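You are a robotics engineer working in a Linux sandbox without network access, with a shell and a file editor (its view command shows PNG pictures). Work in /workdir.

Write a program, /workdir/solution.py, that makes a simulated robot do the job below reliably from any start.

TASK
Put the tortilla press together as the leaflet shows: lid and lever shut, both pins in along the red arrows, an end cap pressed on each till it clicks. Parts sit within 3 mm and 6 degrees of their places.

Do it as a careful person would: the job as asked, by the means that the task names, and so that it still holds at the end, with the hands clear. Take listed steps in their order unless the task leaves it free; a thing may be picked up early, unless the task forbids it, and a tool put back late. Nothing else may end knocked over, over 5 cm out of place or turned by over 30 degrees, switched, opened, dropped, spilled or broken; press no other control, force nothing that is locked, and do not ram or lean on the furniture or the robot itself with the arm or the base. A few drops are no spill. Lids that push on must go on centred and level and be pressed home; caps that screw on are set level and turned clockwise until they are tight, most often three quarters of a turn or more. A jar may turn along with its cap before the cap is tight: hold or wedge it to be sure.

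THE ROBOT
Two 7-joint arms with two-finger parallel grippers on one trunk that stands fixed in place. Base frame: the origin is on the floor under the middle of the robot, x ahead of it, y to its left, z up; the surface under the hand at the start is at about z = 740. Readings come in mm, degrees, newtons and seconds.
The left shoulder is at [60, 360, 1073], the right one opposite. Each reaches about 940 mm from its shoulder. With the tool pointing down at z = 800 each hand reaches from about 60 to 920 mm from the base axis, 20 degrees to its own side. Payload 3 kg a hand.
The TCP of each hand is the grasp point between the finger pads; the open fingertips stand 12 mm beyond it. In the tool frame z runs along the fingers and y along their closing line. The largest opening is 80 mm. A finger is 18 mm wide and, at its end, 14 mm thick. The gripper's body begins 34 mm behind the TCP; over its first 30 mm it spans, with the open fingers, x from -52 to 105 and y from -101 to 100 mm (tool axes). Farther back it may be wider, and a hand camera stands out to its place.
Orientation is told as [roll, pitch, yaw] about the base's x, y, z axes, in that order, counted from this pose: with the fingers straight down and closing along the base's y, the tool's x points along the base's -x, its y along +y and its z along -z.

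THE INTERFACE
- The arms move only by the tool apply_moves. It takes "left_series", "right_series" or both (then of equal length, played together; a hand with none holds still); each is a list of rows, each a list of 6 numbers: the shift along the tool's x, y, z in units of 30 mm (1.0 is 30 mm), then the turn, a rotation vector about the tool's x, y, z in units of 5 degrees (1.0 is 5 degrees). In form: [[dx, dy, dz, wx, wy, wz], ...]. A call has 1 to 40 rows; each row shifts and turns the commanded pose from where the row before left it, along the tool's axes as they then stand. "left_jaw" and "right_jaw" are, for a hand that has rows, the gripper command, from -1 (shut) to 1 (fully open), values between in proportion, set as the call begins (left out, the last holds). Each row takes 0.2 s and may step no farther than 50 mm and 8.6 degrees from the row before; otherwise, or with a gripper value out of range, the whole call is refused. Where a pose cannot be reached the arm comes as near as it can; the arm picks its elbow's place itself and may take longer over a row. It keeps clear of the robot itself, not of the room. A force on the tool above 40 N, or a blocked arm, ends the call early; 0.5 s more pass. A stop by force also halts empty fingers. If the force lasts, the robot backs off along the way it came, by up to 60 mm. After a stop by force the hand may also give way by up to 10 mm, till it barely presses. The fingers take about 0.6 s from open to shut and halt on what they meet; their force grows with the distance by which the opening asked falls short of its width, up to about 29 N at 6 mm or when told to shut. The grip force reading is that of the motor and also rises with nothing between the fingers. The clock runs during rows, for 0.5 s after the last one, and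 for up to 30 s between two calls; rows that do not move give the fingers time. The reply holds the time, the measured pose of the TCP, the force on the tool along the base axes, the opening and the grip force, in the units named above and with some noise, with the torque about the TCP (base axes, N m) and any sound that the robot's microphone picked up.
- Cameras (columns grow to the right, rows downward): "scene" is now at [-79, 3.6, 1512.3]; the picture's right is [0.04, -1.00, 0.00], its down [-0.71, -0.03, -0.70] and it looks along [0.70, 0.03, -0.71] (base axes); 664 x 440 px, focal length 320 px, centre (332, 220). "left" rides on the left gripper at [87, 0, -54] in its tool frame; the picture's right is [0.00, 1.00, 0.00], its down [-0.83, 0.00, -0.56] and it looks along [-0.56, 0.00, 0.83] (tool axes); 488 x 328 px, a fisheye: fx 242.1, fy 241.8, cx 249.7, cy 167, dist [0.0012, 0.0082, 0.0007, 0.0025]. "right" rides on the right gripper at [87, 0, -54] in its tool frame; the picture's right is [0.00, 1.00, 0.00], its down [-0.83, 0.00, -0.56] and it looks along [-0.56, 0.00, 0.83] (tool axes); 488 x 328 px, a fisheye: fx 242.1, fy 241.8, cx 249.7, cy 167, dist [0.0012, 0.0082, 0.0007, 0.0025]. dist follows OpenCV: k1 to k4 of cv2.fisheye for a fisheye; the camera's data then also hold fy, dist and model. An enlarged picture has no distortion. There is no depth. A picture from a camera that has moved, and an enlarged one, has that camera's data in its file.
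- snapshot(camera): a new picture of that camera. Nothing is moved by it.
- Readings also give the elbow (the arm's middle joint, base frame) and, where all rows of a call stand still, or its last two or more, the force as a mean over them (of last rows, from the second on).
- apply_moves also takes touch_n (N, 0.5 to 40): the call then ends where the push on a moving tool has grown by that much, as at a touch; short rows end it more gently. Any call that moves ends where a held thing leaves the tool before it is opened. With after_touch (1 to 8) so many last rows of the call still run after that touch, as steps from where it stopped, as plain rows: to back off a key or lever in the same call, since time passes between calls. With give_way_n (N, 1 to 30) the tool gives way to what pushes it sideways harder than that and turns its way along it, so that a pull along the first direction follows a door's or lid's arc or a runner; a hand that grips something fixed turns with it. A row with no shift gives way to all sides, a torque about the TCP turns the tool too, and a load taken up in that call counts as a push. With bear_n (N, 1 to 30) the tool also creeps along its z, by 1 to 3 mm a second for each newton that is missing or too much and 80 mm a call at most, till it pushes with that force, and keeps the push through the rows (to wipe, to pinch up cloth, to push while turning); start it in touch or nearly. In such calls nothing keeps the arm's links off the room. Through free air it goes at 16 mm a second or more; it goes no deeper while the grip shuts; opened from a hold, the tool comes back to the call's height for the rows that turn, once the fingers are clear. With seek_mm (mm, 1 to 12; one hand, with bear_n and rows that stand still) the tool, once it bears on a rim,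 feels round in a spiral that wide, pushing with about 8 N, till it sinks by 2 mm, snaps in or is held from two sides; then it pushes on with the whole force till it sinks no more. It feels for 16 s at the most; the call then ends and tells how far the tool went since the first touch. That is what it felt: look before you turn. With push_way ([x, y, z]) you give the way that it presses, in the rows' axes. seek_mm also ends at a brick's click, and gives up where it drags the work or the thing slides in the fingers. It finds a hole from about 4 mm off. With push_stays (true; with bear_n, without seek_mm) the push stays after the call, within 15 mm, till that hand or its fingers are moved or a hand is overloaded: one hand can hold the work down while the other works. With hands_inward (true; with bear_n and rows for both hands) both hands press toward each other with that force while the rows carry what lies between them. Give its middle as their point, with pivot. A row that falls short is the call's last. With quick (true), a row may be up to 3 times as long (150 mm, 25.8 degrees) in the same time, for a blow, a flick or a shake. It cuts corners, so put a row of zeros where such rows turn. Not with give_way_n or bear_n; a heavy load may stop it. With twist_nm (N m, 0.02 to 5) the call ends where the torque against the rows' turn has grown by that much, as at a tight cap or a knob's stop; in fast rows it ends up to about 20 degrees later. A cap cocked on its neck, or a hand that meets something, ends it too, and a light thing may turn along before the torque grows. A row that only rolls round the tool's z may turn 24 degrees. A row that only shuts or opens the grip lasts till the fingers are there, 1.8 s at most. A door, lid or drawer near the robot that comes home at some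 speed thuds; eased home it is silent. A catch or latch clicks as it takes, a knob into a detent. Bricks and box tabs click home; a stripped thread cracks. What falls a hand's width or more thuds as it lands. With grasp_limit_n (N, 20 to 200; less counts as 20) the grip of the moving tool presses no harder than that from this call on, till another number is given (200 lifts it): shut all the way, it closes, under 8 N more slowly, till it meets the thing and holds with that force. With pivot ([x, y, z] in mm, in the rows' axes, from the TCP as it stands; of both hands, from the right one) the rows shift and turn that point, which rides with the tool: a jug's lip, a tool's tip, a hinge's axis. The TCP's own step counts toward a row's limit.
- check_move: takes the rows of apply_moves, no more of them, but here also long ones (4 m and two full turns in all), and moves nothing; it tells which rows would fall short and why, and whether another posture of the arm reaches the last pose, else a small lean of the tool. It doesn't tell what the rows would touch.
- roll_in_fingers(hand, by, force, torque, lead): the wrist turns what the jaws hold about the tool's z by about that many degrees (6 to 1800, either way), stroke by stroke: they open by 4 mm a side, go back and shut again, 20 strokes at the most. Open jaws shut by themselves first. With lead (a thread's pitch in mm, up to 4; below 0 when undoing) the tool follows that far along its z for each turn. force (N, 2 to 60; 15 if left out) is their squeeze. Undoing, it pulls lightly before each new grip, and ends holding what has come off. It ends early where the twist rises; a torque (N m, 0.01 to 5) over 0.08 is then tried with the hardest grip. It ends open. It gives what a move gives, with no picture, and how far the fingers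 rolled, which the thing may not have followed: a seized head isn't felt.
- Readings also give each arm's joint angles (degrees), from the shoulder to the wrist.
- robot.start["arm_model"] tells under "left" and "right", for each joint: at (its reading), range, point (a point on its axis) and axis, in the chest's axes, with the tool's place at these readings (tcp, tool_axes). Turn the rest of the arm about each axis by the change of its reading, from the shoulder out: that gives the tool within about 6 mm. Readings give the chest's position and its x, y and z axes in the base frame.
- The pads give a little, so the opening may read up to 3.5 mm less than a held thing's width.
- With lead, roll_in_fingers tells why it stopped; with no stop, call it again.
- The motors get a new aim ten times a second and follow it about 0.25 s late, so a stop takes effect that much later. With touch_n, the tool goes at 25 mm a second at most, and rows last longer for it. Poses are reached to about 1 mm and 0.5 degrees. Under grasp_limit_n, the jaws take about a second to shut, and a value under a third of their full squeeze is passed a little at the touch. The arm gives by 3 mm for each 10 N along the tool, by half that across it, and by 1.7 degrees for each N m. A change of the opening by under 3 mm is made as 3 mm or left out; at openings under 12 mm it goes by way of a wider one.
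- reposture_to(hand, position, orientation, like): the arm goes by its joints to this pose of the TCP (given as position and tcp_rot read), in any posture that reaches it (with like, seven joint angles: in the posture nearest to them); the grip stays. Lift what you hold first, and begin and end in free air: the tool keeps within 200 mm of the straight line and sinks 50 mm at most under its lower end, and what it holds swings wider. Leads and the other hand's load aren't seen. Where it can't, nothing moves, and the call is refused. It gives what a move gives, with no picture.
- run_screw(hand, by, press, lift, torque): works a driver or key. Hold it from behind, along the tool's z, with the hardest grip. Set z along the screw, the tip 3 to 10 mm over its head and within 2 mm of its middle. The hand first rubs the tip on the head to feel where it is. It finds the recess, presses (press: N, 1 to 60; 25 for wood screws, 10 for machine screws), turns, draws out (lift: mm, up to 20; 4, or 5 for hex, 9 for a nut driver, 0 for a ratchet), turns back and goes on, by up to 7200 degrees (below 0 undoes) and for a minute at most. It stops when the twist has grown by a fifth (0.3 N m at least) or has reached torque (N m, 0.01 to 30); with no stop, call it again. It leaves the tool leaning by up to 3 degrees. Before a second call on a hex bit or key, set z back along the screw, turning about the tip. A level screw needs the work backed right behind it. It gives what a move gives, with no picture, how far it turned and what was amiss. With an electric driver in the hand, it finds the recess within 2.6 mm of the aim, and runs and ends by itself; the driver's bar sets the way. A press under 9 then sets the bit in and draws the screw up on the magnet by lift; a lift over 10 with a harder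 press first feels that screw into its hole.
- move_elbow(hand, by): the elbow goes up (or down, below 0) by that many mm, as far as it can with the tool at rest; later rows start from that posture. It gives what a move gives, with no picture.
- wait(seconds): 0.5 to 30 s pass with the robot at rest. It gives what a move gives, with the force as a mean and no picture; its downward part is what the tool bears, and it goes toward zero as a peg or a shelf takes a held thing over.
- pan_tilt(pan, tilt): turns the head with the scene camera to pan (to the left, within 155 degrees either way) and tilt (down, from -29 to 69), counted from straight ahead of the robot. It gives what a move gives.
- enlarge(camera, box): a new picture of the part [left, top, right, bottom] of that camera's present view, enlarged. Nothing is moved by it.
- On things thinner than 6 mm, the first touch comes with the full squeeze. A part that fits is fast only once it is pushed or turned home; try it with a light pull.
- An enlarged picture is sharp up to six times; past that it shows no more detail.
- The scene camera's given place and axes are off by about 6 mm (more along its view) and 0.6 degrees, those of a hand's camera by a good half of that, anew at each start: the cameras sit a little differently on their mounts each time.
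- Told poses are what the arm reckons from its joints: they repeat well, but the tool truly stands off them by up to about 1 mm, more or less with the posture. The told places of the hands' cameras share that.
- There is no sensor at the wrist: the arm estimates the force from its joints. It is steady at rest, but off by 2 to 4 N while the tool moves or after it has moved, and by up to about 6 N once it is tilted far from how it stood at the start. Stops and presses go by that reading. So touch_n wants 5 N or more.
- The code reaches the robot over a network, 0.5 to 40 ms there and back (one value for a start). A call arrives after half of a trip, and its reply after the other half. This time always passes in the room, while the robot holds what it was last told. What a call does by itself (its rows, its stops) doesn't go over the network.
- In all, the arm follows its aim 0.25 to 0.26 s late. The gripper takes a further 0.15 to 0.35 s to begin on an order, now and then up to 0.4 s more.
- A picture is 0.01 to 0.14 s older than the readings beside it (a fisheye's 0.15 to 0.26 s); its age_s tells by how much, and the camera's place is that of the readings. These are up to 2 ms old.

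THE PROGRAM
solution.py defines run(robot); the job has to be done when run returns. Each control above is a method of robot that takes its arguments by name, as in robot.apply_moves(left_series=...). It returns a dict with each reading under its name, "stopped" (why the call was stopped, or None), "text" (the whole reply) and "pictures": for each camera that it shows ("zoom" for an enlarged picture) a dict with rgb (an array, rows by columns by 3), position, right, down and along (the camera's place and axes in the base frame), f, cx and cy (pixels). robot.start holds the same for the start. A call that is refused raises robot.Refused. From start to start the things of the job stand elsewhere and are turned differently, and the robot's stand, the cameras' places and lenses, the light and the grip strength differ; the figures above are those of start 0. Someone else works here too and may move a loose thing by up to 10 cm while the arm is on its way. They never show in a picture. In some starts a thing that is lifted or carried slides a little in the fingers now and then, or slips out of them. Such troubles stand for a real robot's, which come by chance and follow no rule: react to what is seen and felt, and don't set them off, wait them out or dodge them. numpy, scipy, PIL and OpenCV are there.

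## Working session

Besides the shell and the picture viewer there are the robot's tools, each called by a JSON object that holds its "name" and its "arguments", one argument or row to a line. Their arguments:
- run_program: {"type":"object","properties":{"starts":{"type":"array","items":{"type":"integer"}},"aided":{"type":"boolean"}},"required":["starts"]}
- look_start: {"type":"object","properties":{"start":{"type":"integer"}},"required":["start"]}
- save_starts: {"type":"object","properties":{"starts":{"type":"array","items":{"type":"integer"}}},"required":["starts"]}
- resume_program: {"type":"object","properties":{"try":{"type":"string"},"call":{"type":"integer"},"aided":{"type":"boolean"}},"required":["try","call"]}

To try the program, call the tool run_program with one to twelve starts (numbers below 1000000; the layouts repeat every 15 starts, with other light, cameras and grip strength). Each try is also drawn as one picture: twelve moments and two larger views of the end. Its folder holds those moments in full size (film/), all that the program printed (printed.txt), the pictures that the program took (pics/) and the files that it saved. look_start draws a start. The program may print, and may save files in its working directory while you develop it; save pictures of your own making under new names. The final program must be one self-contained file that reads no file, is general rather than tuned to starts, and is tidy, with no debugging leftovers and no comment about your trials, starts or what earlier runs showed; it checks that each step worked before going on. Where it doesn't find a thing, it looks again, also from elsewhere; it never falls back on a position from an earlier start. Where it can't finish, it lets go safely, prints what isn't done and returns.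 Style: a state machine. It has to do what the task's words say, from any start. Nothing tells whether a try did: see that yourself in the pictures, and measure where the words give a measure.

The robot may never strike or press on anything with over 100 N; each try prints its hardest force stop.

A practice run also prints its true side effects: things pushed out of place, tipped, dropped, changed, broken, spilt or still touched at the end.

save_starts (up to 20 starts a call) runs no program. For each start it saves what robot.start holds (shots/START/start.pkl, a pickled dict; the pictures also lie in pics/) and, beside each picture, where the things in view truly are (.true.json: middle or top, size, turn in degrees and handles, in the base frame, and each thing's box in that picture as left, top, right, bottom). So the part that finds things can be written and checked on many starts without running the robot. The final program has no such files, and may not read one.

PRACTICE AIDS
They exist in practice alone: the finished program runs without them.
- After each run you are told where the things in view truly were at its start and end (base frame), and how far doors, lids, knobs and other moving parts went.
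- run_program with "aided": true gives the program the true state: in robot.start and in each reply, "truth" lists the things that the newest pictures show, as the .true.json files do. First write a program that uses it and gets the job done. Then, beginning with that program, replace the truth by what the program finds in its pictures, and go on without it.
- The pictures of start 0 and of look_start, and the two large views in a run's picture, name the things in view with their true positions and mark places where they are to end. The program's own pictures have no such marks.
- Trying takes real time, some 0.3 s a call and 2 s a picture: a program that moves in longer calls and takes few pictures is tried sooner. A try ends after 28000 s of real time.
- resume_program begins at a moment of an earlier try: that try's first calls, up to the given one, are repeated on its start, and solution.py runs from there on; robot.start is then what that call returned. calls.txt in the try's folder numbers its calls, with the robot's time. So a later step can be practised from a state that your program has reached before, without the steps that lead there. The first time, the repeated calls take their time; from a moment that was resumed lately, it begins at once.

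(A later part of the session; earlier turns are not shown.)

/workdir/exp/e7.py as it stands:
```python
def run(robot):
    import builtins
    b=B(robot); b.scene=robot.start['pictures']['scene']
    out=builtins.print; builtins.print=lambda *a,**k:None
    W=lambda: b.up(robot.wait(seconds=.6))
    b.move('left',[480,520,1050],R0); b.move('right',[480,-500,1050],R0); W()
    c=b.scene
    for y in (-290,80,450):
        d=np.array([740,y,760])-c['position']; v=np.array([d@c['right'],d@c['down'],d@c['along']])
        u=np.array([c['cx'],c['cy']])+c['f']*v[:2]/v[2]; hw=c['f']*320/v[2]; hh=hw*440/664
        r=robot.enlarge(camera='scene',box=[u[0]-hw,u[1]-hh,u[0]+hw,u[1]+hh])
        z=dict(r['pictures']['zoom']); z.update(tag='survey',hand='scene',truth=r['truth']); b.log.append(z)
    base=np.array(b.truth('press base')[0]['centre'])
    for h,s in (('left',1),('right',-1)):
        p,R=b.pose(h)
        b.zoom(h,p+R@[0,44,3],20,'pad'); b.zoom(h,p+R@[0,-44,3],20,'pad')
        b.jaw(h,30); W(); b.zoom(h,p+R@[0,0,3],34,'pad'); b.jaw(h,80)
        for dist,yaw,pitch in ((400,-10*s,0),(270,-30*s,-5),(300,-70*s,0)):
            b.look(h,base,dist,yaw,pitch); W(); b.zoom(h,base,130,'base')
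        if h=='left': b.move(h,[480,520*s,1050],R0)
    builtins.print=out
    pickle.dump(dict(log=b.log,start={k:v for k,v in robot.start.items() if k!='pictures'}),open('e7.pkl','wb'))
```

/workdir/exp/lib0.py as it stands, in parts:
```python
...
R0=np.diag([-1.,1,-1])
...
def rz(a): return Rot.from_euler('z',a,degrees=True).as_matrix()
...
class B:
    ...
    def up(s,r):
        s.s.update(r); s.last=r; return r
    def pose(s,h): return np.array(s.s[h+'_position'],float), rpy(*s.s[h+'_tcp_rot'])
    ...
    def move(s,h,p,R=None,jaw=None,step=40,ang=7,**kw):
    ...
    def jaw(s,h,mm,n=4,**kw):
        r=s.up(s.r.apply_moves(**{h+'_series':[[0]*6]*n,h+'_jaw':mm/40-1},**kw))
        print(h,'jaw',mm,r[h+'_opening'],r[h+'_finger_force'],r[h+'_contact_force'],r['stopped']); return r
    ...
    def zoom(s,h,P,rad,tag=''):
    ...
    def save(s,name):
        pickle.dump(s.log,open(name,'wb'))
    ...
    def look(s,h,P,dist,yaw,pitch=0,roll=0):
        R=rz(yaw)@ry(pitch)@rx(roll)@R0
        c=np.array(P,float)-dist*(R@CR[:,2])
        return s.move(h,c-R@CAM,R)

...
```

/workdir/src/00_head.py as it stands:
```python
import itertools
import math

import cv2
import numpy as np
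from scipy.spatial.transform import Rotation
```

```bash
cd /workdir && head -24 runs/012_start0/printed.txt | cut -c1-220; python3 -c "
import pickle,cv2,numpy as np
L=pickle.load(open('runs/012_start0/e9.pkl','rb'))
ims=[cv2.resize(l['rgb'],(600,600),interpolation=cv2.INTER_CUBIC) for l in L]
cv2.imwrite('v/a.png',np.vstack([np.hstack(ims[:3]),np.hstack(ims[3:6])])[...,::-1])
"
```

```text
right -> [739.   -4.3 785. ] [  0. -25.  90.] err [ 0.2 -0.2 -0.3] 0.4 F [1.0, 0.8, 0.0] T [-0.08, -0.09, 0.05] open 29.8 0.0 stop None 
right jaw 0 0.0 22.3 [0.2, 0.5, 0.0] None
right -> [739.   10.7 785. ] [  0. -25.  90.] err [ 0.2 -0.1 -0.4] 0.4 F [1.1, -0.9, -0.6] T [0.07, -0.15, -0.17] open 0.0 22.9 stop None 
right -> [739.   17.7 785. ] [  0. -25.  90.] err [ 0.2 -0.5  0.1] 0.4 F [0.7, -1.1, -0.3] T [0.06, -0.15, -0.17] open 0.0 22.8 stop None 
right -> [739.   20.7 785. ] [  0. -25.  90.] err [ 0.2 -0.1  0.3] 0.4 F [-0.1, -1.7, 0.2] T [0.02, -0.25, -0.16] open 0.0 23.0 stop None 
    [('base', [640.0, 70.0, 776.0], -90.0, 0), (' lid', [655.0, 70.0, 781.0], -89.0, 0), (' pin', [739.0, 70.0, 783.0], 0.0, 90), (' pin', [847.0, -92.0, 770.0], 17.0, 90), (' cap', [574.0, 327.0, 769.0], 169.0, 90), (' 
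left -> [575.4 334.4 899. ] [-0. 35. 79.] err [ 0.9 -0.5 -0.2] 0.4 F [-0.4, -0.7, 0.3] T [0.04, -0.09, -0.18] open 32.5 0.0 stop None 
left -> [575.4 334.4 779. ] [-0. 35. 79.] err [ 0.8 -0.7 -0.9] 0.5 F [-0.2, -1.0, 1.5] T [-0.01, -0.01, -0.17] open 32.5 0.1 stop None 
left jaw 0 17.0 28.7 [-0.1, -0.1, -0.2] None
left -> [575.4 334.4 839. ] [-0. 35. 79.] err [ 0.2 -0.6 -0.9] 0.2 F [1.1, -0.6, 0.5] T [0.02, 0.02, -0.46] open 17.0 28.6 stop None 
    [('base', [640.0, 70.0, 776.0], -90.0, 0), (' lid', [655.0, 70.0, 781.0], -89.0, 0), (' pin', [739.0, 70.0, 783.0], 0.0, 90), (' pin', [847.0, -92.0, 770.0], 17.0, 90), (' cap', [575.0, 327.0, 830.0], 168.0, 90), (' 
left -> [739.  129.5 843. ] [ 0. 35. 90.] err [ 0.3 -0.6 -0.2] 0.2 F [-0.5, 0.0, -0.3] T [-0.15, -0.03, -0.31] open 17.0 29.0 stop None 
left -> [739.  127.5 793. ] [ 0. 35. 90.] err [ 0.3 -0.3  0.3] 0.3 F [-0.2, 0.5, 0.8] T [-0.06, 0.07, -0.29] open 17.0 29.1 stop None 
left -> [739.  116.5 793. ] [ 0. 35. 90.] err [-0.1 -0.3 -0.5] 0.2 F [0.3, 0.1, -1.4] T [-0.16, 0.06, -0.31] open 17.0 29.1 stop None 
both [738.9, 114.9, 792.1] [0.1, 0.3, -1.8] [739.4, 20.2, 785.0] [1.0, -0.3, -0.2] 17.0 None {}
both [739.1, 114.4, 792.2] [1.1, 2.6, -3.5] [739.3, 20.2, 784.9] [0.8, -1.6, -0.4] 17.0 None {}
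both [739.0, 111.8, 792.1] [0.3, 2.6, -4.2] [739.4, 20.2, 785.0] [1.1, -1.5, -0.4] 17.0 None {}
both [739.1, 110.6, 792.1] [-0.4, 2.7, -4.1] [739.3, 20.3, 785.0] [1.1, -1.6, -0.6] 17.0 None {}
both [739.2, 110.3, 792.1] [-1.5, 4.3, -3.9] [739.3, 20.2, 785.0] [0.9, -2.1, -0.5] 17.0 None {}
both [739.4, 110.1, 792.0] [-2.5, 6.3, -3.7] [739.7, 20.1, 785.0] [0.3, -5.0, -0.3] 17.0 None {}
both [739.2, 110.0, 791.9] [-0.9, 7.9, -3.9] [740.1, 20.0, 785.2] [-0.3, -6.7, 0.3] 17.0 None {}
both [739.5, 110.0, 791.8] [-2.1, 11.4, -3.4] [740.1, 20.1, 785.2] [-0.2, -10.6, 0.3] 17.0 None {}
both [739.5, 110.1, 791.8] [-3.3, 13.7, -3.3] [740.3, 20.3, 785.2] [-1.2, -12.7, 0.3] 17.0 None {}
both [740.7, 110.3, 792.1] [-1.5, 16.3, -4.9] [741.8, 20.5, 785.1] [-1.1, -15.9, 0.3] 17.0 None {}
```

View /workdir/v/a.png

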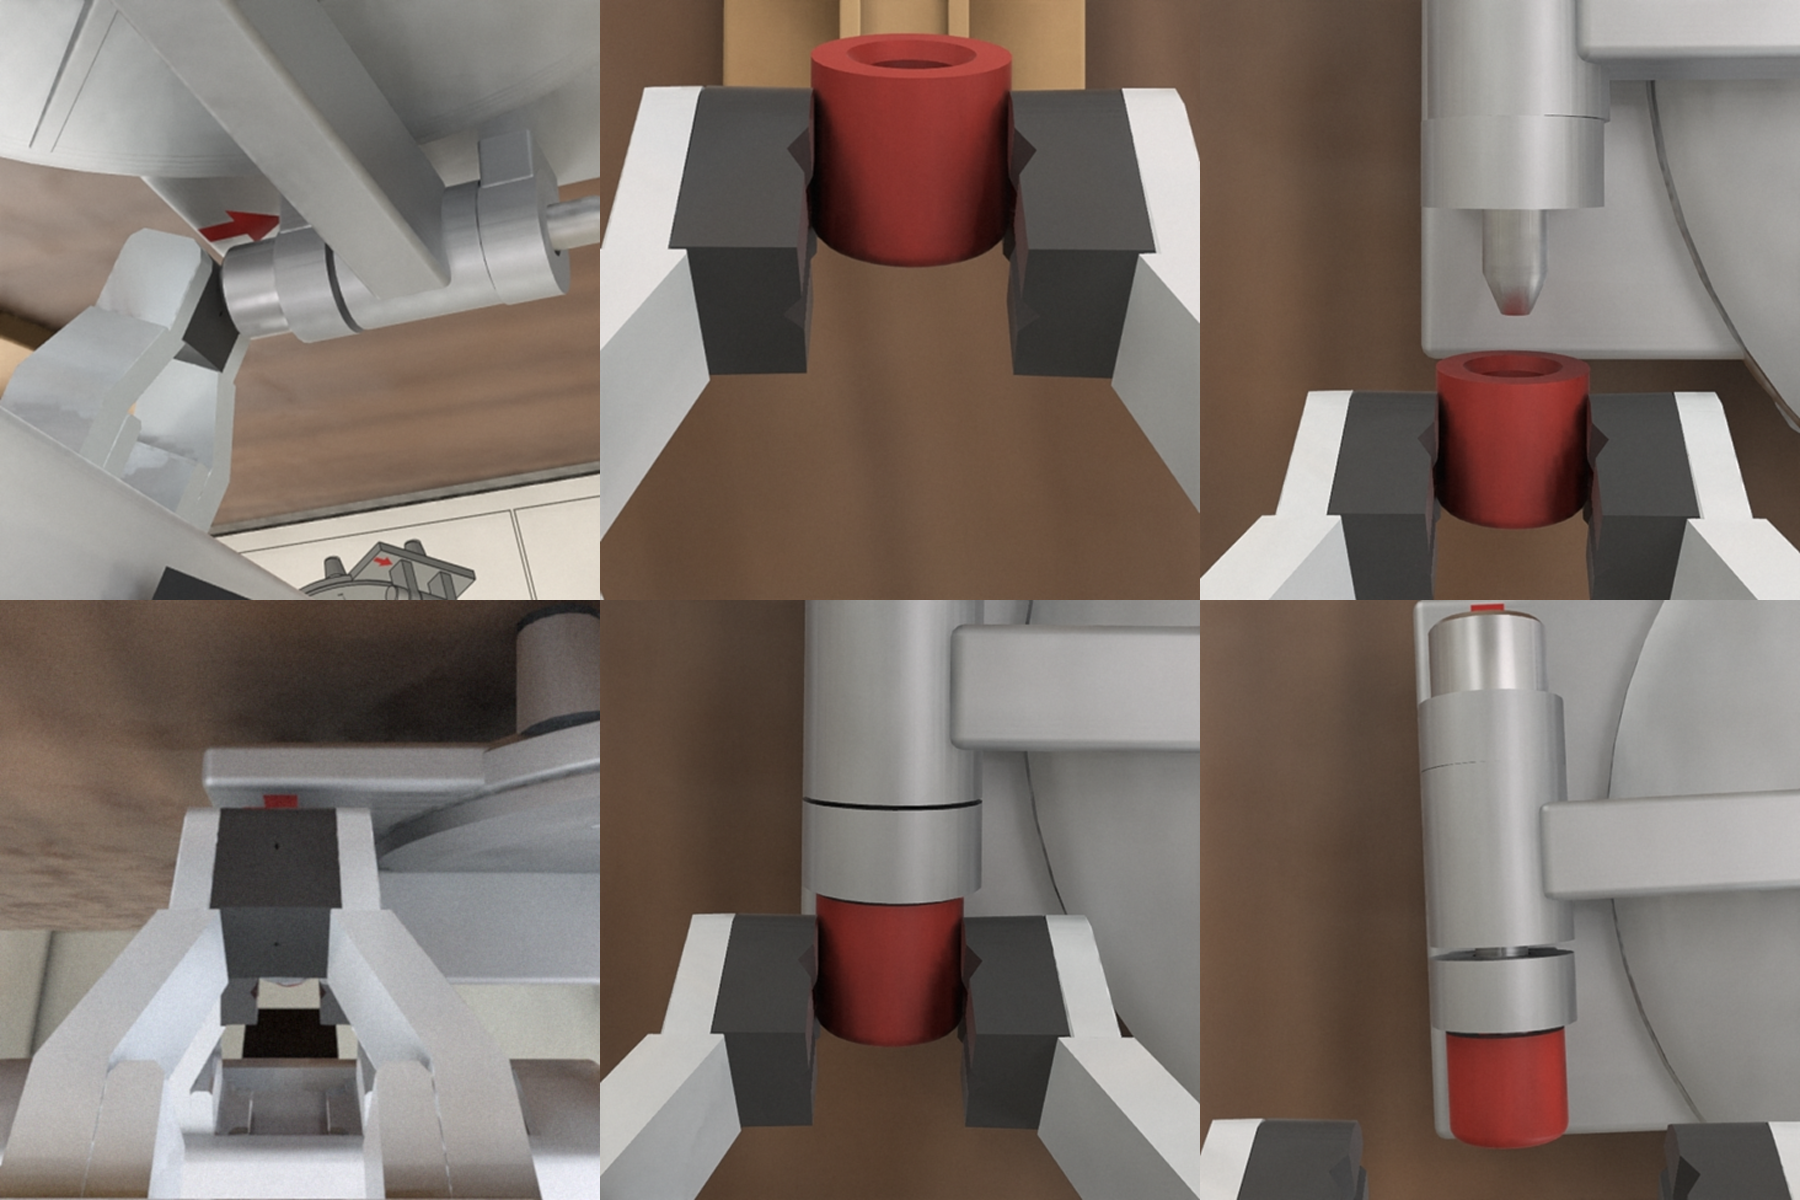

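```bash
cd /workdir && python3 -c "
import pickle,cv2,numpy as np,json
for s in range(15):
    d=pickle.load(open('data/e7_%d.pkl'%s,'rb'))
    T={}
    for l in d['log']:
        for t in l['truth']: T[t['name']]=t
    if s==0: print([T[k] for k in ('leaflet','press lever','lever rest')]); print(d['start']['arm_model']['left'])
    o=''
    for k,sh in (('press lid',360),('press lever',-360),('leaflet',0)):
        t=T.get(k)
        if t: o+=' %s %s y%d t%d d%d'%(k[-5:],[int(x) for x in t['centre']],t['yaw'],t['tilt'],np.hypot(t['centre'][0]-60,t['centre'][1]-sh))
    print(s,o,sorted(set(T)-{'press lid','press lever','leaflet','press base','hinge pin','end cap','cap rest','pin rest','lever rest'}))
d=pickle.load(open('data/e7_9.pkl','rb'))
L=[l['rgb'] for l in d['log'] if l['hand']=='left']
cv2.imwrite('v/a.png',np.vstack([np.hstack(L[:3]),np.hstack(L[3:6])])[...,::-1])
"
```

```text
[{'name': 'leaflet', 'centre': [1076.0, -39.0, 873.0], 'size': [420.0, 193.0, 265.0], 'yaw': -86.0, 'tilt': 0, 'foot_top_z': [740.0, 1005.0]}, {'name': 'press lever', 'centre': [582.0, -324.0, 756.0], 'size': [26.0, 223.0, 37.0], 'yaw': -156.0, 'tilt': 2, 'foot_top_z': [734.0, 777.0]}, {'name': 'lever rest', 'centre': [667.0, -282.0, 751.0], 'size': [70.0, 200.0, 22.0], 'yaw': -123.0, 'tilt': 0, 'foot_top_z': [740.0, 762.0]}]
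{'at': [6.78, -0.34, 2.34, 115.22, -0.01, 65.12, 9.13], 'range': [[-164.0, 164.0], [-99.0, 99.0], [-164.0, 164.0], [6.0, 174.0], [-164.0, 164.0], [-33.0, 179.0], [-209.0, 119.0]], 'point': [[60.0, 360.0, 0.0], [60.0, 360.0, 0.0], [58.2, 360.2, 316.0], [139.6, 347.1, 316.5], [517.8, 286.4, 229.7], [517.8, 286.4, 229.7], [604.7, 272.5, 122.7]], 'axis': [[0.0, 0.0, -1.0], [0.1181, 0.993, 0.0], [0.0058, -0.0007, -1.0], [0.1585, 0.9874, 0.0002], [-0.8957, 0.1437, 0.4208], [0.1586, 0.9874, 0.0004], [0.0001, -0.0004, 1.0]], 'slides': [False, False, False, False, False, False, False], 'tcp': [604.7, 272.6, 22.7], 'tool_axes': [[-1.0, -0.0002, 0.0001], [-0.0002, 1.0, 0.0004], [-0.0001, 0.0004, -1.0]]}
0  s lid [771, 356, 753] y-139 t0 d711 lever [582, -324, 756] y-156 t2 d523 aflet [1076, -39, 873] y-86 t0 d1016 []
1  s lid [830, 322, 753] y38 t0 d770 lever [839, -282, 762] y115 t0 d782 []
2  s lid [764, 426, 753] y88 t0 d707 lever [678, -259, 760] y104 t10 d626 aflet [1028, 213, 873] y-93 t0 d991 ['yellow tin']
3  s lid [809, 424, 753] y158 t0 d751 lever [801, -329, 755] y-37 t90 d741 aflet [1068, 34, 873] y-90 t0 d1008 []
4  s lid [734, 292, 753] y-175 t0 d677 lever [654, -312, 756] y-117 t2 d595 aflet [1084, 71, 873] y-92 t0 d1026 []
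5  s lid [787, 282, 753] y50 t0 d731 lever [830, -179, 758] y9 t5 d790 aflet [1055, 135, 873] y-98 t0 d1004 []
6  s lid [881, 397, 753] y71 t0 d821 lever [795, -360, 756] y-55 t2 d735 aflet [1160, 34, 873] y-91 t0 d1100 []
7  s lid [787, 381, 753] y-63 t0 d727 lever [570, -357, 756] y26 t2 d510 aflet [957, -40, 873] y-90 t0 d897 []
8  s lid [817, 413, 753] y65 t0 d758 lever [824, -191, 756] y172 t2 d782 aflet [992, -45, 873] y-82 t0 d933 []
9  s lid [772, 374, 753] y137 t0 d712 lever [874, -268, 762] y13 t0 d819 aflet [1026, 121, 873] y-86 t0 d973 []
10  s lid [811, 302, 753] y-87 t0 d753 lever [712, -249, 762] y-82 t0 d661 aflet [1096, 165, 873] y-82 t0 d1049 []
11  s lid [791, 362, 753] y93 t0 d731 lever [789, -313, 765] y-13 t4 d730 aflet [1036, 2, 873] y-85 t0 d976 ['yellow tin']
12  s lid [826, 324, 753] y122 t0 d766 lever [919, -179, 756] y20 t2 d877 ['blue salsa cup']
13  s lid [792, 332, 753] y-120 t0 d732 lever [746, -267, 762] y58 t2 d692 aflet [1053, 219, 873] y-86 t0 d1016 ['yellow tin']
14  s lid [786, 520, 753] y163 t0 d743 lever [728, -235, 762] y-152 t0 d679 aflet [1076, 249, 873] y-90 t0 d1046 ['yellow tin']
```

View /workdir/v/a.png

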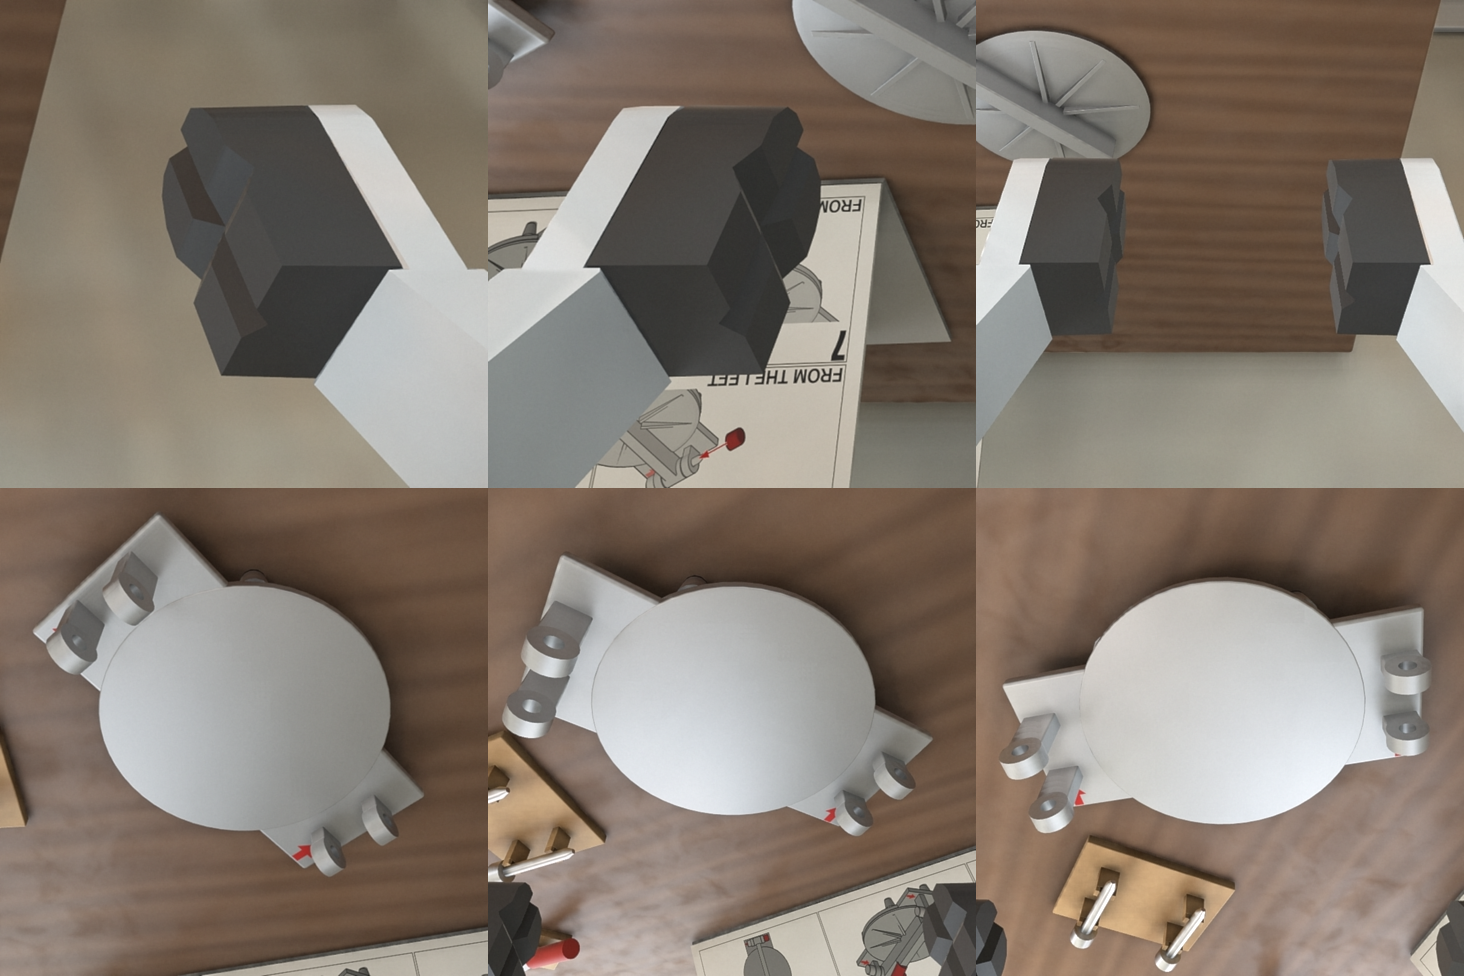

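```bash
cd /workdir && cat > tools/top.py <<'EOF'
import pickle,cv2,numpy as np,sys
ims=[]
for s in map(int,sys.argv[1:]):
    d=pickle.load(open('data/e7_%d.pkl'%s,'rb'))
    st=pickle.load(open('shots/%d/start.pkl'%s,'rb'))['pictures']['scene']
    g=2.5; xs=np.arange(1250,350,-g); ys=np.arange(850,-800,-g); Y,X=np.meshgrid(ys,xs)
    P=np.stack([X,Y,0*X+740],-1); out=np.zeros(X.shape+(3,),np.uint8)
    for z in [st]+[l for l in d['log'] if l['tag']=='survey']:
        v=(P-z['position'])@np.c_[z['right'],z['down'],z['along']]
        u=(z['cx']+z['f']*v[...,0]/v[...,2]-.5).astype('f4'); w=(z['cy']+z['f']*v[...,1]/v[...,2]-.5).astype('f4')
        ok=(u>0)&(u<663)&(w>0)&(w<439); out[ok]=cv2.remap(z['rgb'],u,w,cv2.INTER_LINEAR)[ok]
    for x in range(400,1300,100): cv2.putText(out,'-%d'%x,(0,int((1250-x)/g)+4),0,.35,(255,255,0))
    for y in range(-700,900,100): cv2.putText(out,'|%d'%(y//100),(int((850-y)/g)-2,355),0,.35,(255,255,0))
    cv2.putText(out,str(s),(50,20),0,.7,(0,255,0),2); ims.append(out)
cv2.imwrite('v/a.png',np.vstack([np.hstack(ims[i:i+3]) for i in range(0,len(ims),3)])[...,::-1])
EOF
python3 tools/top.py 0 1 2 3 4 5 6 7 8 9 10 11 12 13 14
```

```text
(no output)
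```

View /workdir/v/a.png

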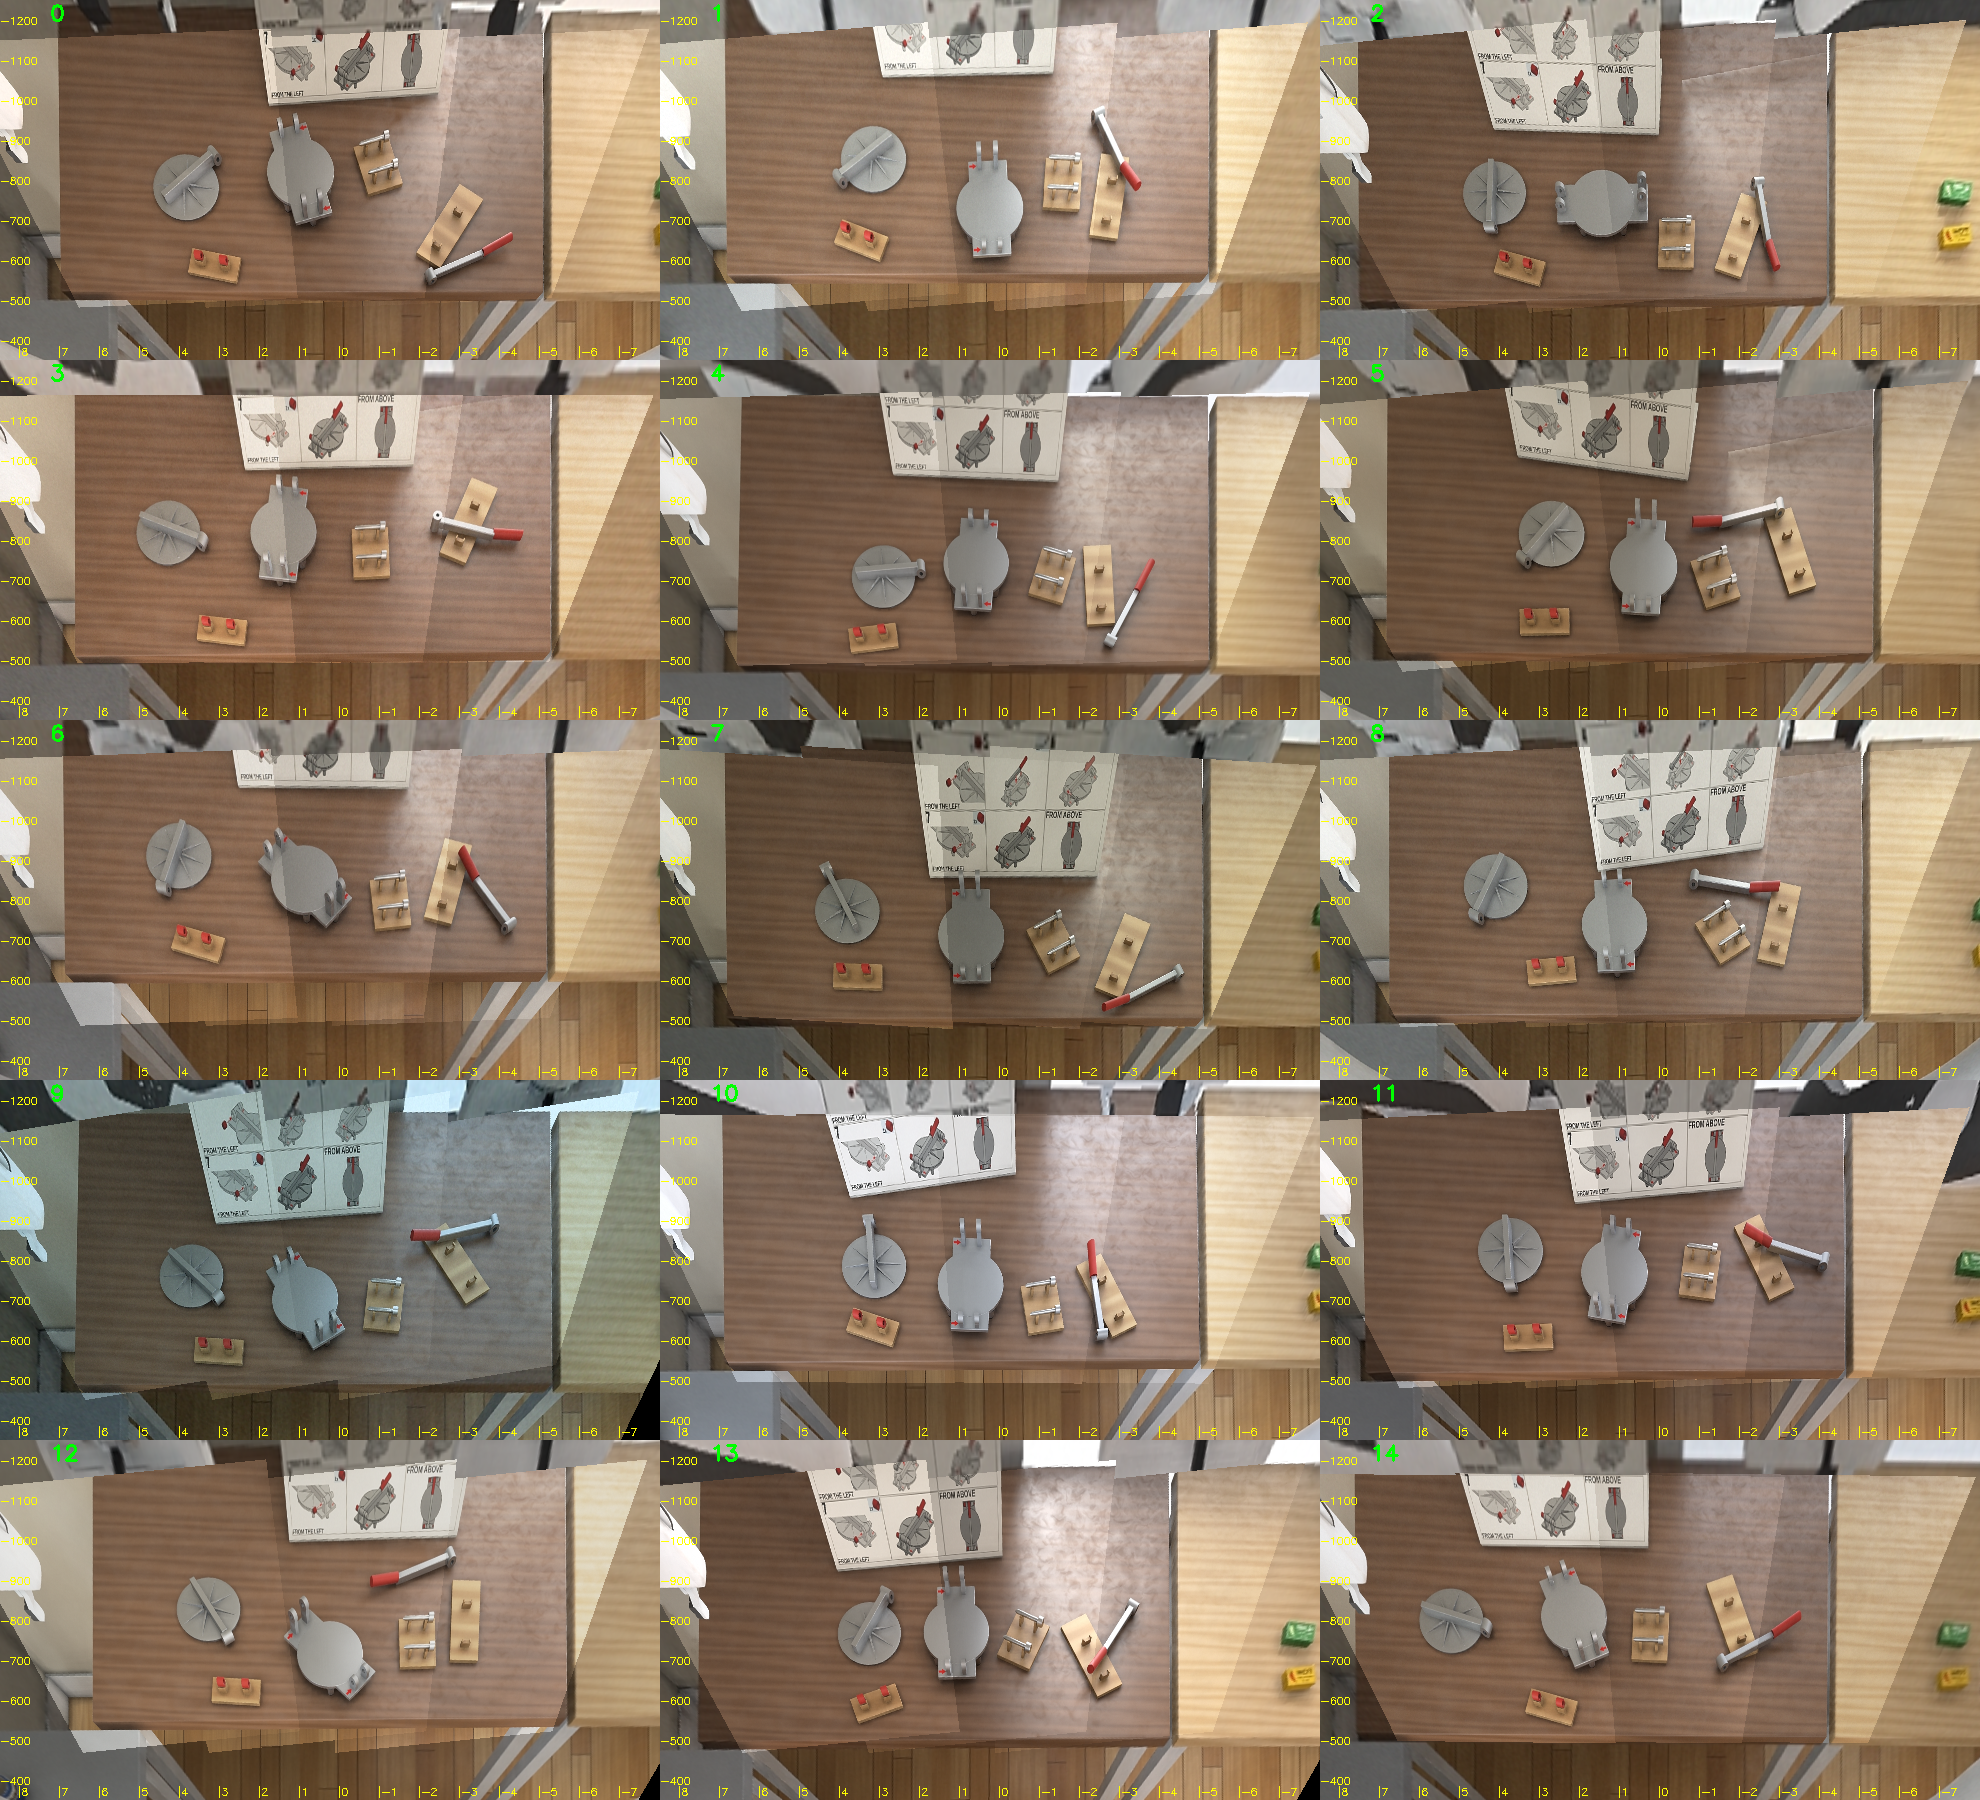

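```bash
cd /workdir
python3 -c "
import pickle,cv2,numpy as np
np.set_printoptions(precision=4,suppress=True)
for s in (0,1,5,9):
    d=pickle.load(open('data/e7_%d.pkl'%s,'rb')); st=pickle.load(open('shots/%d/start.pkl'%s,'rb'))
    for h in ('left','right'):
        l=[l for l in d['log'] if l['hand']==h][0]; p,R=l['tool']
        print(s,h,(R.T@(l['position']-p)).round(1),(R.T@l['along']).round(3),{k:v for k,v in st['pictures'][h].items() if k in('f','fy','cx','cy','dist')})
    print({k:v for k,v in st['pictures']['scene'].items() if k!='rgb'},st['chest position'])
print({k:v for k,v in l.items() if k not in('rgb','truth','tool')})
print([k for k in st])
"; ls runs/003_start0/pics runs/004_start0/pics | head -60; cat exp/fit1.py | head -30
```

```text
0 left [ 86.3  -0.3 -53.5] [-0.562  0.     0.827] {'f': 242.1, 'cx': 249.7, 'cy': 167.0, 'fy': 241.8, 'dist': array([0.0012, 0.0082, 0.0007, 0.0025])}
0 right [ 85.4   0.5 -53.8] [-0.562 -0.     0.827] {'f': 242.1, 'cx': 249.7, 'cy': 167.0, 'fy': 241.8, 'dist': array([0.0012, 0.0082, 0.0007, 0.0025])}
{'position': array([ -79. ,    3.6, 1512.3]), 'right': array([ 0.0439, -0.999 ,  0.    ]), 'down': array([-0.711 , -0.0313, -0.7025]), 'along': array([ 0.7018,  0.0309, -0.7117]), 'f': 320.4, 'cx': 332.0, 'cy': 220.0, 'age_s': 0.118} [-0.0, 0.0, 1072.9]
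1 left [ 86.3  -0.3 -53.6] [-0.563 -0.001  0.826] {'f': 242.1, 'cx': 249.7, 'cy': 167.0, 'fy': 241.8, 'dist': array([0.0012, 0.0082, 0.0007, 0.0025])}
1 right [ 85.3   0.2 -53.5] [-0.562 -0.001  0.827] {'f': 242.1, 'cx': 249.7, 'cy': 167.0, 'fy': 241.8, 'dist': array([0.0012, 0.0082, 0.0007, 0.0025])}
{'position': array([ -78.2,    7. , 1513.9]), 'right': array([ 0.0815, -0.9967,  0.    ]), 'down': array([-0.6958, -0.0569, -0.7159]), 'along': array([ 0.7136,  0.0583, -0.6982]), 'f': 250.8, 'cx': 332.0, 'cy': 220.0, 'age_s': 0.109} [-0.1, 0.0, 1072.9]
5 left [ 86.4  -0.2 -53.7] [-0.563  0.001  0.826] {'f': 242.1, 'cx': 249.7, 'cy': 167.0, 'fy': 241.8, 'dist': array([0.0012, 0.0082, 0.0007, 0.0025])}
5 right [ 85.5   0.3 -53.6] [-0.563  0.001  0.826] {'f': 242.1, 'cx': 249.7, 'cy': 167.0, 'fy': 241.8, 'dist': array([0.0012, 0.0082, 0.0007, 0.0025])}
{'position': array([ -77.7,    7.7, 1514.9]), 'right': array([ 0.0896, -0.996 ,  0.    ]), 'down': array([-0.6871, -0.0618, -0.724 ]), 'along': array([ 0.721 ,  0.0649, -0.6898]), 'f': 276.0, 'cx': 332.0, 'cy': 220.0, 'age_s': 0.031} [0.1, -0.1, 1073.1]
9 left [ 86.9   0.6 -53.8] [-0.562 -0.001  0.827] {'f': 242.1, 'cx': 249.7, 'cy': 167.0, 'fy': 241.8, 'dist': array([0.0012, 0.0082, 0.0007, 0.0025])}
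9 right [ 87.5   0.4 -53.7] [-0.562 -0.001  0.827] {'f': 242.1, 'cx': 249.7, 'cy': 167.0, 'fy': 241.8, 'dist': array([0.0012, 0.0082, 0.0007, 0.0025])}
{'position': array([ -80.3,   13.5, 1511.7]), 'right': array([ 0.1602, -0.9871,  0.    ]), 'down': array([-0.7077, -0.1148, -0.6971]), 'along': array([ 0.6881,  0.1117, -0.717 ]), 'f': 329.7, 'cx': 332.0, 'cy': 220.0, 'age_s': 0.049} [0.1, -0.0, 1073.1]
{'position': array([ 392.6, -499.5, 1103.7]), 'right': array([ 0.0002,  1.    , -0.0008]), 'down': array([0.8272, 0.0003, 0.562 ]), 'along': array([ 0.562 , -0.0008, -0.8272]), 'f': 971.8, 'cx': -238.0, 'cy': -197.8, 'age_s': 0.196, 'tag': 'pad', 'hand': 'right', 'opening': 79.9}
['stopped', 'text', 'clock', 'left_position', 'left_tcp_rot', 'left_contact_force', 'left_wrist_torque', 'left_opening', 'left_finger_force', 'left_joint angles', 'left_elbow', 'right_position', 'right_tcp_rot', 'right_contact_force', 'right_wrist_torque', 'right_opening', 'right_finger_force', 'right_joint angles', 'right_elbow', 'chest position', 'chest axes', 'head pan, tilt', 'pictures', 'arm_model']
runs/003_start0/pics:
000_left.json
000_left.png
000_right.json
000_right.png
000_scene.json
000_scene.png
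002_scene.json
002_scene.png
003_zoom.json
003_zoom.png
004_zoom.json
004_zoom.png
005_zoom.json
005_zoom.png
006_zoom.json
006_zoom.png
007_zoom.json
007_zoom.png
009_zoom.json
009_zoom.png
011_zoom.json
011_zoom.png
014_zoom.json
014_zoom.png
015_zoom.json
015_zoom.png
016_zoom.json
016_zoom.png
018_zoom.json
018_zoom.png
019_zoom.json
019_zoom.png
022_zoom.json
022_zoom.png
024_zoom.json
024_zoom.png
025_zoom.json
025_zoom.png
028_zoom.json
028_zoom.png

runs/004_start0/pics:
000_left.json
000_left.png
000_right.json
000_right.png
000_scene.json
000_scene.png
002_zoom.json
002_zoom.png
004_zoom.json
004_zoom.png
005_zoom.json
005_zoom.png
006_zoom.json
006_zoom.png
009_zoom.json
009_zoom.png
011_zoom.json
import pickle
for f in ['src/00_head.py','src/10_geom.py','exp/shapes0.py']: exec(open(f).read())
Z=pickle.load(open('runs/003_start0/e1.pkl','rb'))
V=[View(z) for z in Z]
par=dict(cx=0,cy=0,cz=0,ca=0,cb=0,cc=0,bx=773,by=83,ba=-74,lx=762,ly=366,la=-139.5,
 top=28,th=7,R=80,tw=46,tl=112,ttop=27.5,ei=14,eo=24,ey=98,ey2=100,er=11,ew=9.5,h1=43.5,h2=61,hr=4.4,tb=20,tl2=112,
 lt=4,sw=6.5,s0=-61.5,st=25.5,ky=98,kz=15,kr=11,kw=13,khr=4.4,sb=6,lR=80,z0=740)
def base(p):
    m=[Rod([0,0,p['top']-p['th']],[0,0,p['top']],p['R'],n=(120,1))]
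    m+=[Box([-p['tw'],-p['tl2'],p['tb']],[p['tw'],p['tl'],p['ttop']],n=(16,60,2))]
    for y,h in ((p['ey'],p['h1']),(-p['ey2'],p['h2'])):
        for a,b in ((p['ei'],p['eo']),(-p['eo'],-p['ei'])):
            m+=[Rod([a,y,h],[b,y,h],p['er'],n=(32,4)),Box([a,y-p['ew'],p['ttop']-2],[b,y+p['ew'],h],n=(0,0,8)),Ring([a,y,h],-EX,p['hr']),Ring([b,y,h],EX,p['hr'])]
    return m
def lid(p):
    y,h=p['ky'],p['kz']
    return [Rod([0,0,0],[0,0,p['lt']],p['lR'],n=(120,1)),Box([-p['sw'],p['s0'],p['sb']],[p['sw'],y-7,p['st']],n=(4,40,5)),
      Rod([-p['kw'],y,h],[p['kw'],y,h],p['kr'],n=(32,8)),Ring([-p['kw'],y,h],-EX,p['khr']),Ring([p['kw'],y,h],EX,p['khr'])]
def scene(p,v,name):
    cam=v.pose@Pose([p['cx'],p['cy'],p['cz']],turn([p['ca'],p['cb'],p['cc']]))
    i=V.index(v); cam=cam.shifted([p.get(f'v{i}x',0),p.get(f'v{i}y',0),p.get(f'v{i}z',0)])
    if name=='base': return base(p),cam.inv@Pose([p['bx'],p['by'],p['z0']],rz(p['ba']))
    return lid(p),cam.inv@Pose([p['lx'],p['ly'],p['z0']],rz(p['la']))
obs=[(v,'base' if v.z['tag'] in('base','tall','low') else 'lid') for v in V]
pose=['cx','cy','cz','ca','cb','cc','bx','by','ba','lx','ly','la']
pr=dict(th=.3,tb=.3,lt=.3,z0=.5,ca=.5,cb=.5,cc=.5,cx=3,cy=3,cz=3)
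par=dimfit(par,pose,scene,obs,(25,18,12),pr)
print({k:round(par[k],2) for k in pose})
par=dimfit(par,[k for k in par if k not in('R','lR')],scene,obs,(10,8,6,6),pr)
for i in range(len(V)):
```

View /workdir/runs/012_start0/film.png

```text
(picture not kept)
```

```bash
cd /workdir && python3 -c "
import pickle,cv2,numpy as np
from scipy.spatial.transform import Rotation as Rot
np.set_printoptions(precision=4,suppress=True)
for s in (0,9,4):
    d=pickle.load(open('data/e7_%d.pkl'%s,'rb')); st=pickle.load(open('shots/%d/start.pkl'%s,'rb'))
    for h in ('left','right'):
        R=Rot.from_euler('xyz',st[h+'_tcp_rot'],degrees=True).as_matrix()@np.diag([-1,1,-1])
        print(s,h,'start',(R.T@(st['pictures'][h]['position']-st[h+'_position'])).round(1),[tuple((l['tool'][1].T@(l['position']-l['tool'][0])).round(1).tolist()) for l in d['log'] if l['hand']==h][1:])
L=pickle.load(open('runs/012_start0/e9.pkl','rb'))
print([(l['hand'],tuple((l['tool'][1].T@(l['position']-l['tool'][0])).round(1).tolist())) for l in L])
"; cat runs/012_start0/pics/*zoom.json | head -c 700
```

```text
0 left start [ 86.2  -0.4 -53.6] [(86.3, -0.3, -53.5), (86.3, -0.3, -53.5), (86.2, -0.1, -53.5), (86.2, 0.2, -53.7), (86.3, 0.3, -53.6)]
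0 right start [ 85.7   0.9 -53.6] [(85.4, 0.5, -53.9), (85.4, 0.6, -53.9), (85.5, 0.3, -53.6), (85.3, 0.0, -53.5), (85.7, -0.6, -53.7)]
9 left start [ 86.6   0.5 -53.4] [(86.9, 0.6, -53.8), (86.9, 0.6, -53.8), (86.6, 0.3, -53.8), (87.0, 0.5, -53.6), (87.4, 0.2, -53.3)]
9 right start [ 87.4   0.5 -53.3] [(87.5, 0.4, -53.7), (87.5, 0.3, -53.8), (87.4, 0.5, -53.5), (86.8, 0.8, -53.5), (86.4, 0.9, -53.6)]
4 left start [ 86.6   0.2 -53.7] [(86.6, 0.2, -53.7), (86.6, 0.2, -53.7), (87.3, 0.1, -53.6), (87.2, 0.2, -53.4), (86.8, -0.3, -53.4)]
4 right start [ 87.6  -0.3 -53.7] [(87.6, -0.4, -54.1), (87.6, -0.5, -53.6), (87.6, -0.2, -53.4), (87.6, 0.1, -54.1), (87.2, 0.7, -53.4)]
[('left', (86.1, 0.0, -53.2)), ('left', (86.8, -0.5, -53.6)), ('left', (87.1, -0.2, -53.6)), ('right', (85.9, -0.8, -53.4)), ('left', (86.6, -0.6, -53.7)), ('left', (86.8, -0.4, -53.6))]
{"position": [520.0, 142.2, 901.2], "right": [0.423, 0.9061, 0.0008], "down": [0.3954, -0.1854, 0.8997], "along": [0.8153, -0.3802, -0.4367], "f": 1157.9, "cx": 204.5, "cy": 253.9, "age_s": 0.206}{"position": [568.4, 294.3, 931.9], "right": [-0.9811, 0.1936, -0.0008], "down": [0.1936, 0.981, -0.0158], "along": [-0.0022, -0.0157, -0.9999], "f": 884.0, "cx": 237.9, "cy": -166.8, "age_s": 0.194}{"position": [739.0, 86.8, 886.7], "right": [-1.0, 0.0025, -0.0024], "down": [0.0024, 0.9999, -0.0143], "along": [0.0024, -0.0143, -0.9999], "f": 677.0, "cx": 242.7, "cy": 136.2, "age_s": 0.218}{"position": [739.5, -79.9, 797.3], "right": [-1.0, 0.0054, -0.0009], "down": [0.002, 0.5137, 0.858], "along": 
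```

```bash
cd /workdir
cat > exp/e10.py <<'EOF'
def run(robot):
    b=B(robot); b.scene=robot.start['pictures']['scene']
    import builtins; out=builtins.print; builtins.print=lambda *a,**k:None
    W=lambda: b.up(robot.wait(seconds=.6))
    # hand seen by the other hand
    P=np.array([600,-130,930.])
    b.jaw('right',30)
    for yaw,pitch in ((0,0),(90,0),(170,0)):
        b.move('right',P,rz(yaw)@R0)
        b.look('left',P+[0,0,65],380,-90,-52); W(); z=b.zoom('left',P+[0,0,65],140,'hand'); z['other']=b.pose('right')
    b.move('right',[600,-400,1000],rz(60)@R0)
    base=np.array([773,83,760.])
    for yaw,pitch in ((-16,-35),(-90,-35),(-50,-35)):
        b.look('left',base,300,yaw,pitch); W(); b.zoom('left',base,115,'base')
    for yaw,pitch in ((-100,10),(-30,-5)):
        b.look('left',[569,298,755],190,yaw,pitch); W(); b.zoom('left',[569,298,755],70,'caprest')
    b.move('left',[480,520,1050],R0)
    for yaw,pitch in ((100,10),(17,-10)):
        b.look('right',[814,-105,755],190,yaw,pitch); W(); b.zoom('right',[814,-105,755],75,'pinrest')
    for yaw,pitch in ((80,10),(0,0)):
        b.look('right',[667,-282,750],230,yaw,pitch); W(); b.zoom('right',[667,-282,750],105,'leverrest')
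    builtins.print=out
    b.save('e10.pkl')
EOF
cat exp/lib0.py exp/e10.py > solution.py
```

```text
(no output)
```

{"name": "run_program", "arguments": {
  "starts": [0],
  "aided": true
}}

```text
start 0: the program ran to its end; ended at 58 s after 42 calls; force stops 0; side effects: none; picture: runs/013_start0/film.png
truly, at the start (base frame, mm): press base middle [773.0, 83.0, 776.0], turned -74.0 degrees; press lid middle [771.0, 356.0, 753.0], turned -139.0 degrees; press lever middle [582.0, -324.0, 756.0], turned -156.0 degrees; hinge pin middle [781.0, -113.0, 770.0], turned 17.0 degrees; hinge pin middle [847.0, -92.0, 770.0], turned 17.0 degrees; end cap middle [574.0, 327.0, 769.0], turned 169.0 degrees; end cap middle [563.0, 269.0, 769.0], turned 169.0 degrees; cap rest middle [569.0, 298.0, 751.0], turned -101.0 degrees; lever rest middle [667.0, -282.0, 751.0], turned -123.0 degrees; pin rest middle [814.0, -105.0, 755.0], turned -73.0 degrees
truly, at the end (base frame, mm): press base middle [773.0, 83.0, 776.0], turned -74.0 degrees; press lid middle [771.0, 356.0, 753.0], turned -139.0 degrees; press lever middle [582.0, -324.0, 756.0], turned -156.0 degrees; hinge pin middle [781.0, -113.0, 770.0], turned 17.0 degrees; hinge pin middle [847.0, -92.0, 770.0], turned 17.0 degrees; end cap middle [574.0, 327.0, 769.0], turned 169.0 degrees; end cap middle [563.0, 269.0, 769.0], turned 169.0 degrees; lever rest middle [667.0, -282.0, 751.0], turned -123.0 degrees; pin rest middle [814.0, -105.0, 755.0], turned -73.0 degrees; cap rest middle [569.0, 298.0, 751.0], turned -101.0 degrees
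```

```bash
cd /workdir && cp runs/013_start0/e10.pkl data/ && python3 -c "
import pickle,cv2,numpy as np
L=[l['rgb'] for l in pickle.load(open('data/e10.pkl','rb'))]
cv2.imwrite('v/a.png',np.vstack([np.hstack(L[i:i+4]) for i in (0,4,8)])[...,::-1])
"
```

```text
(no output)
```

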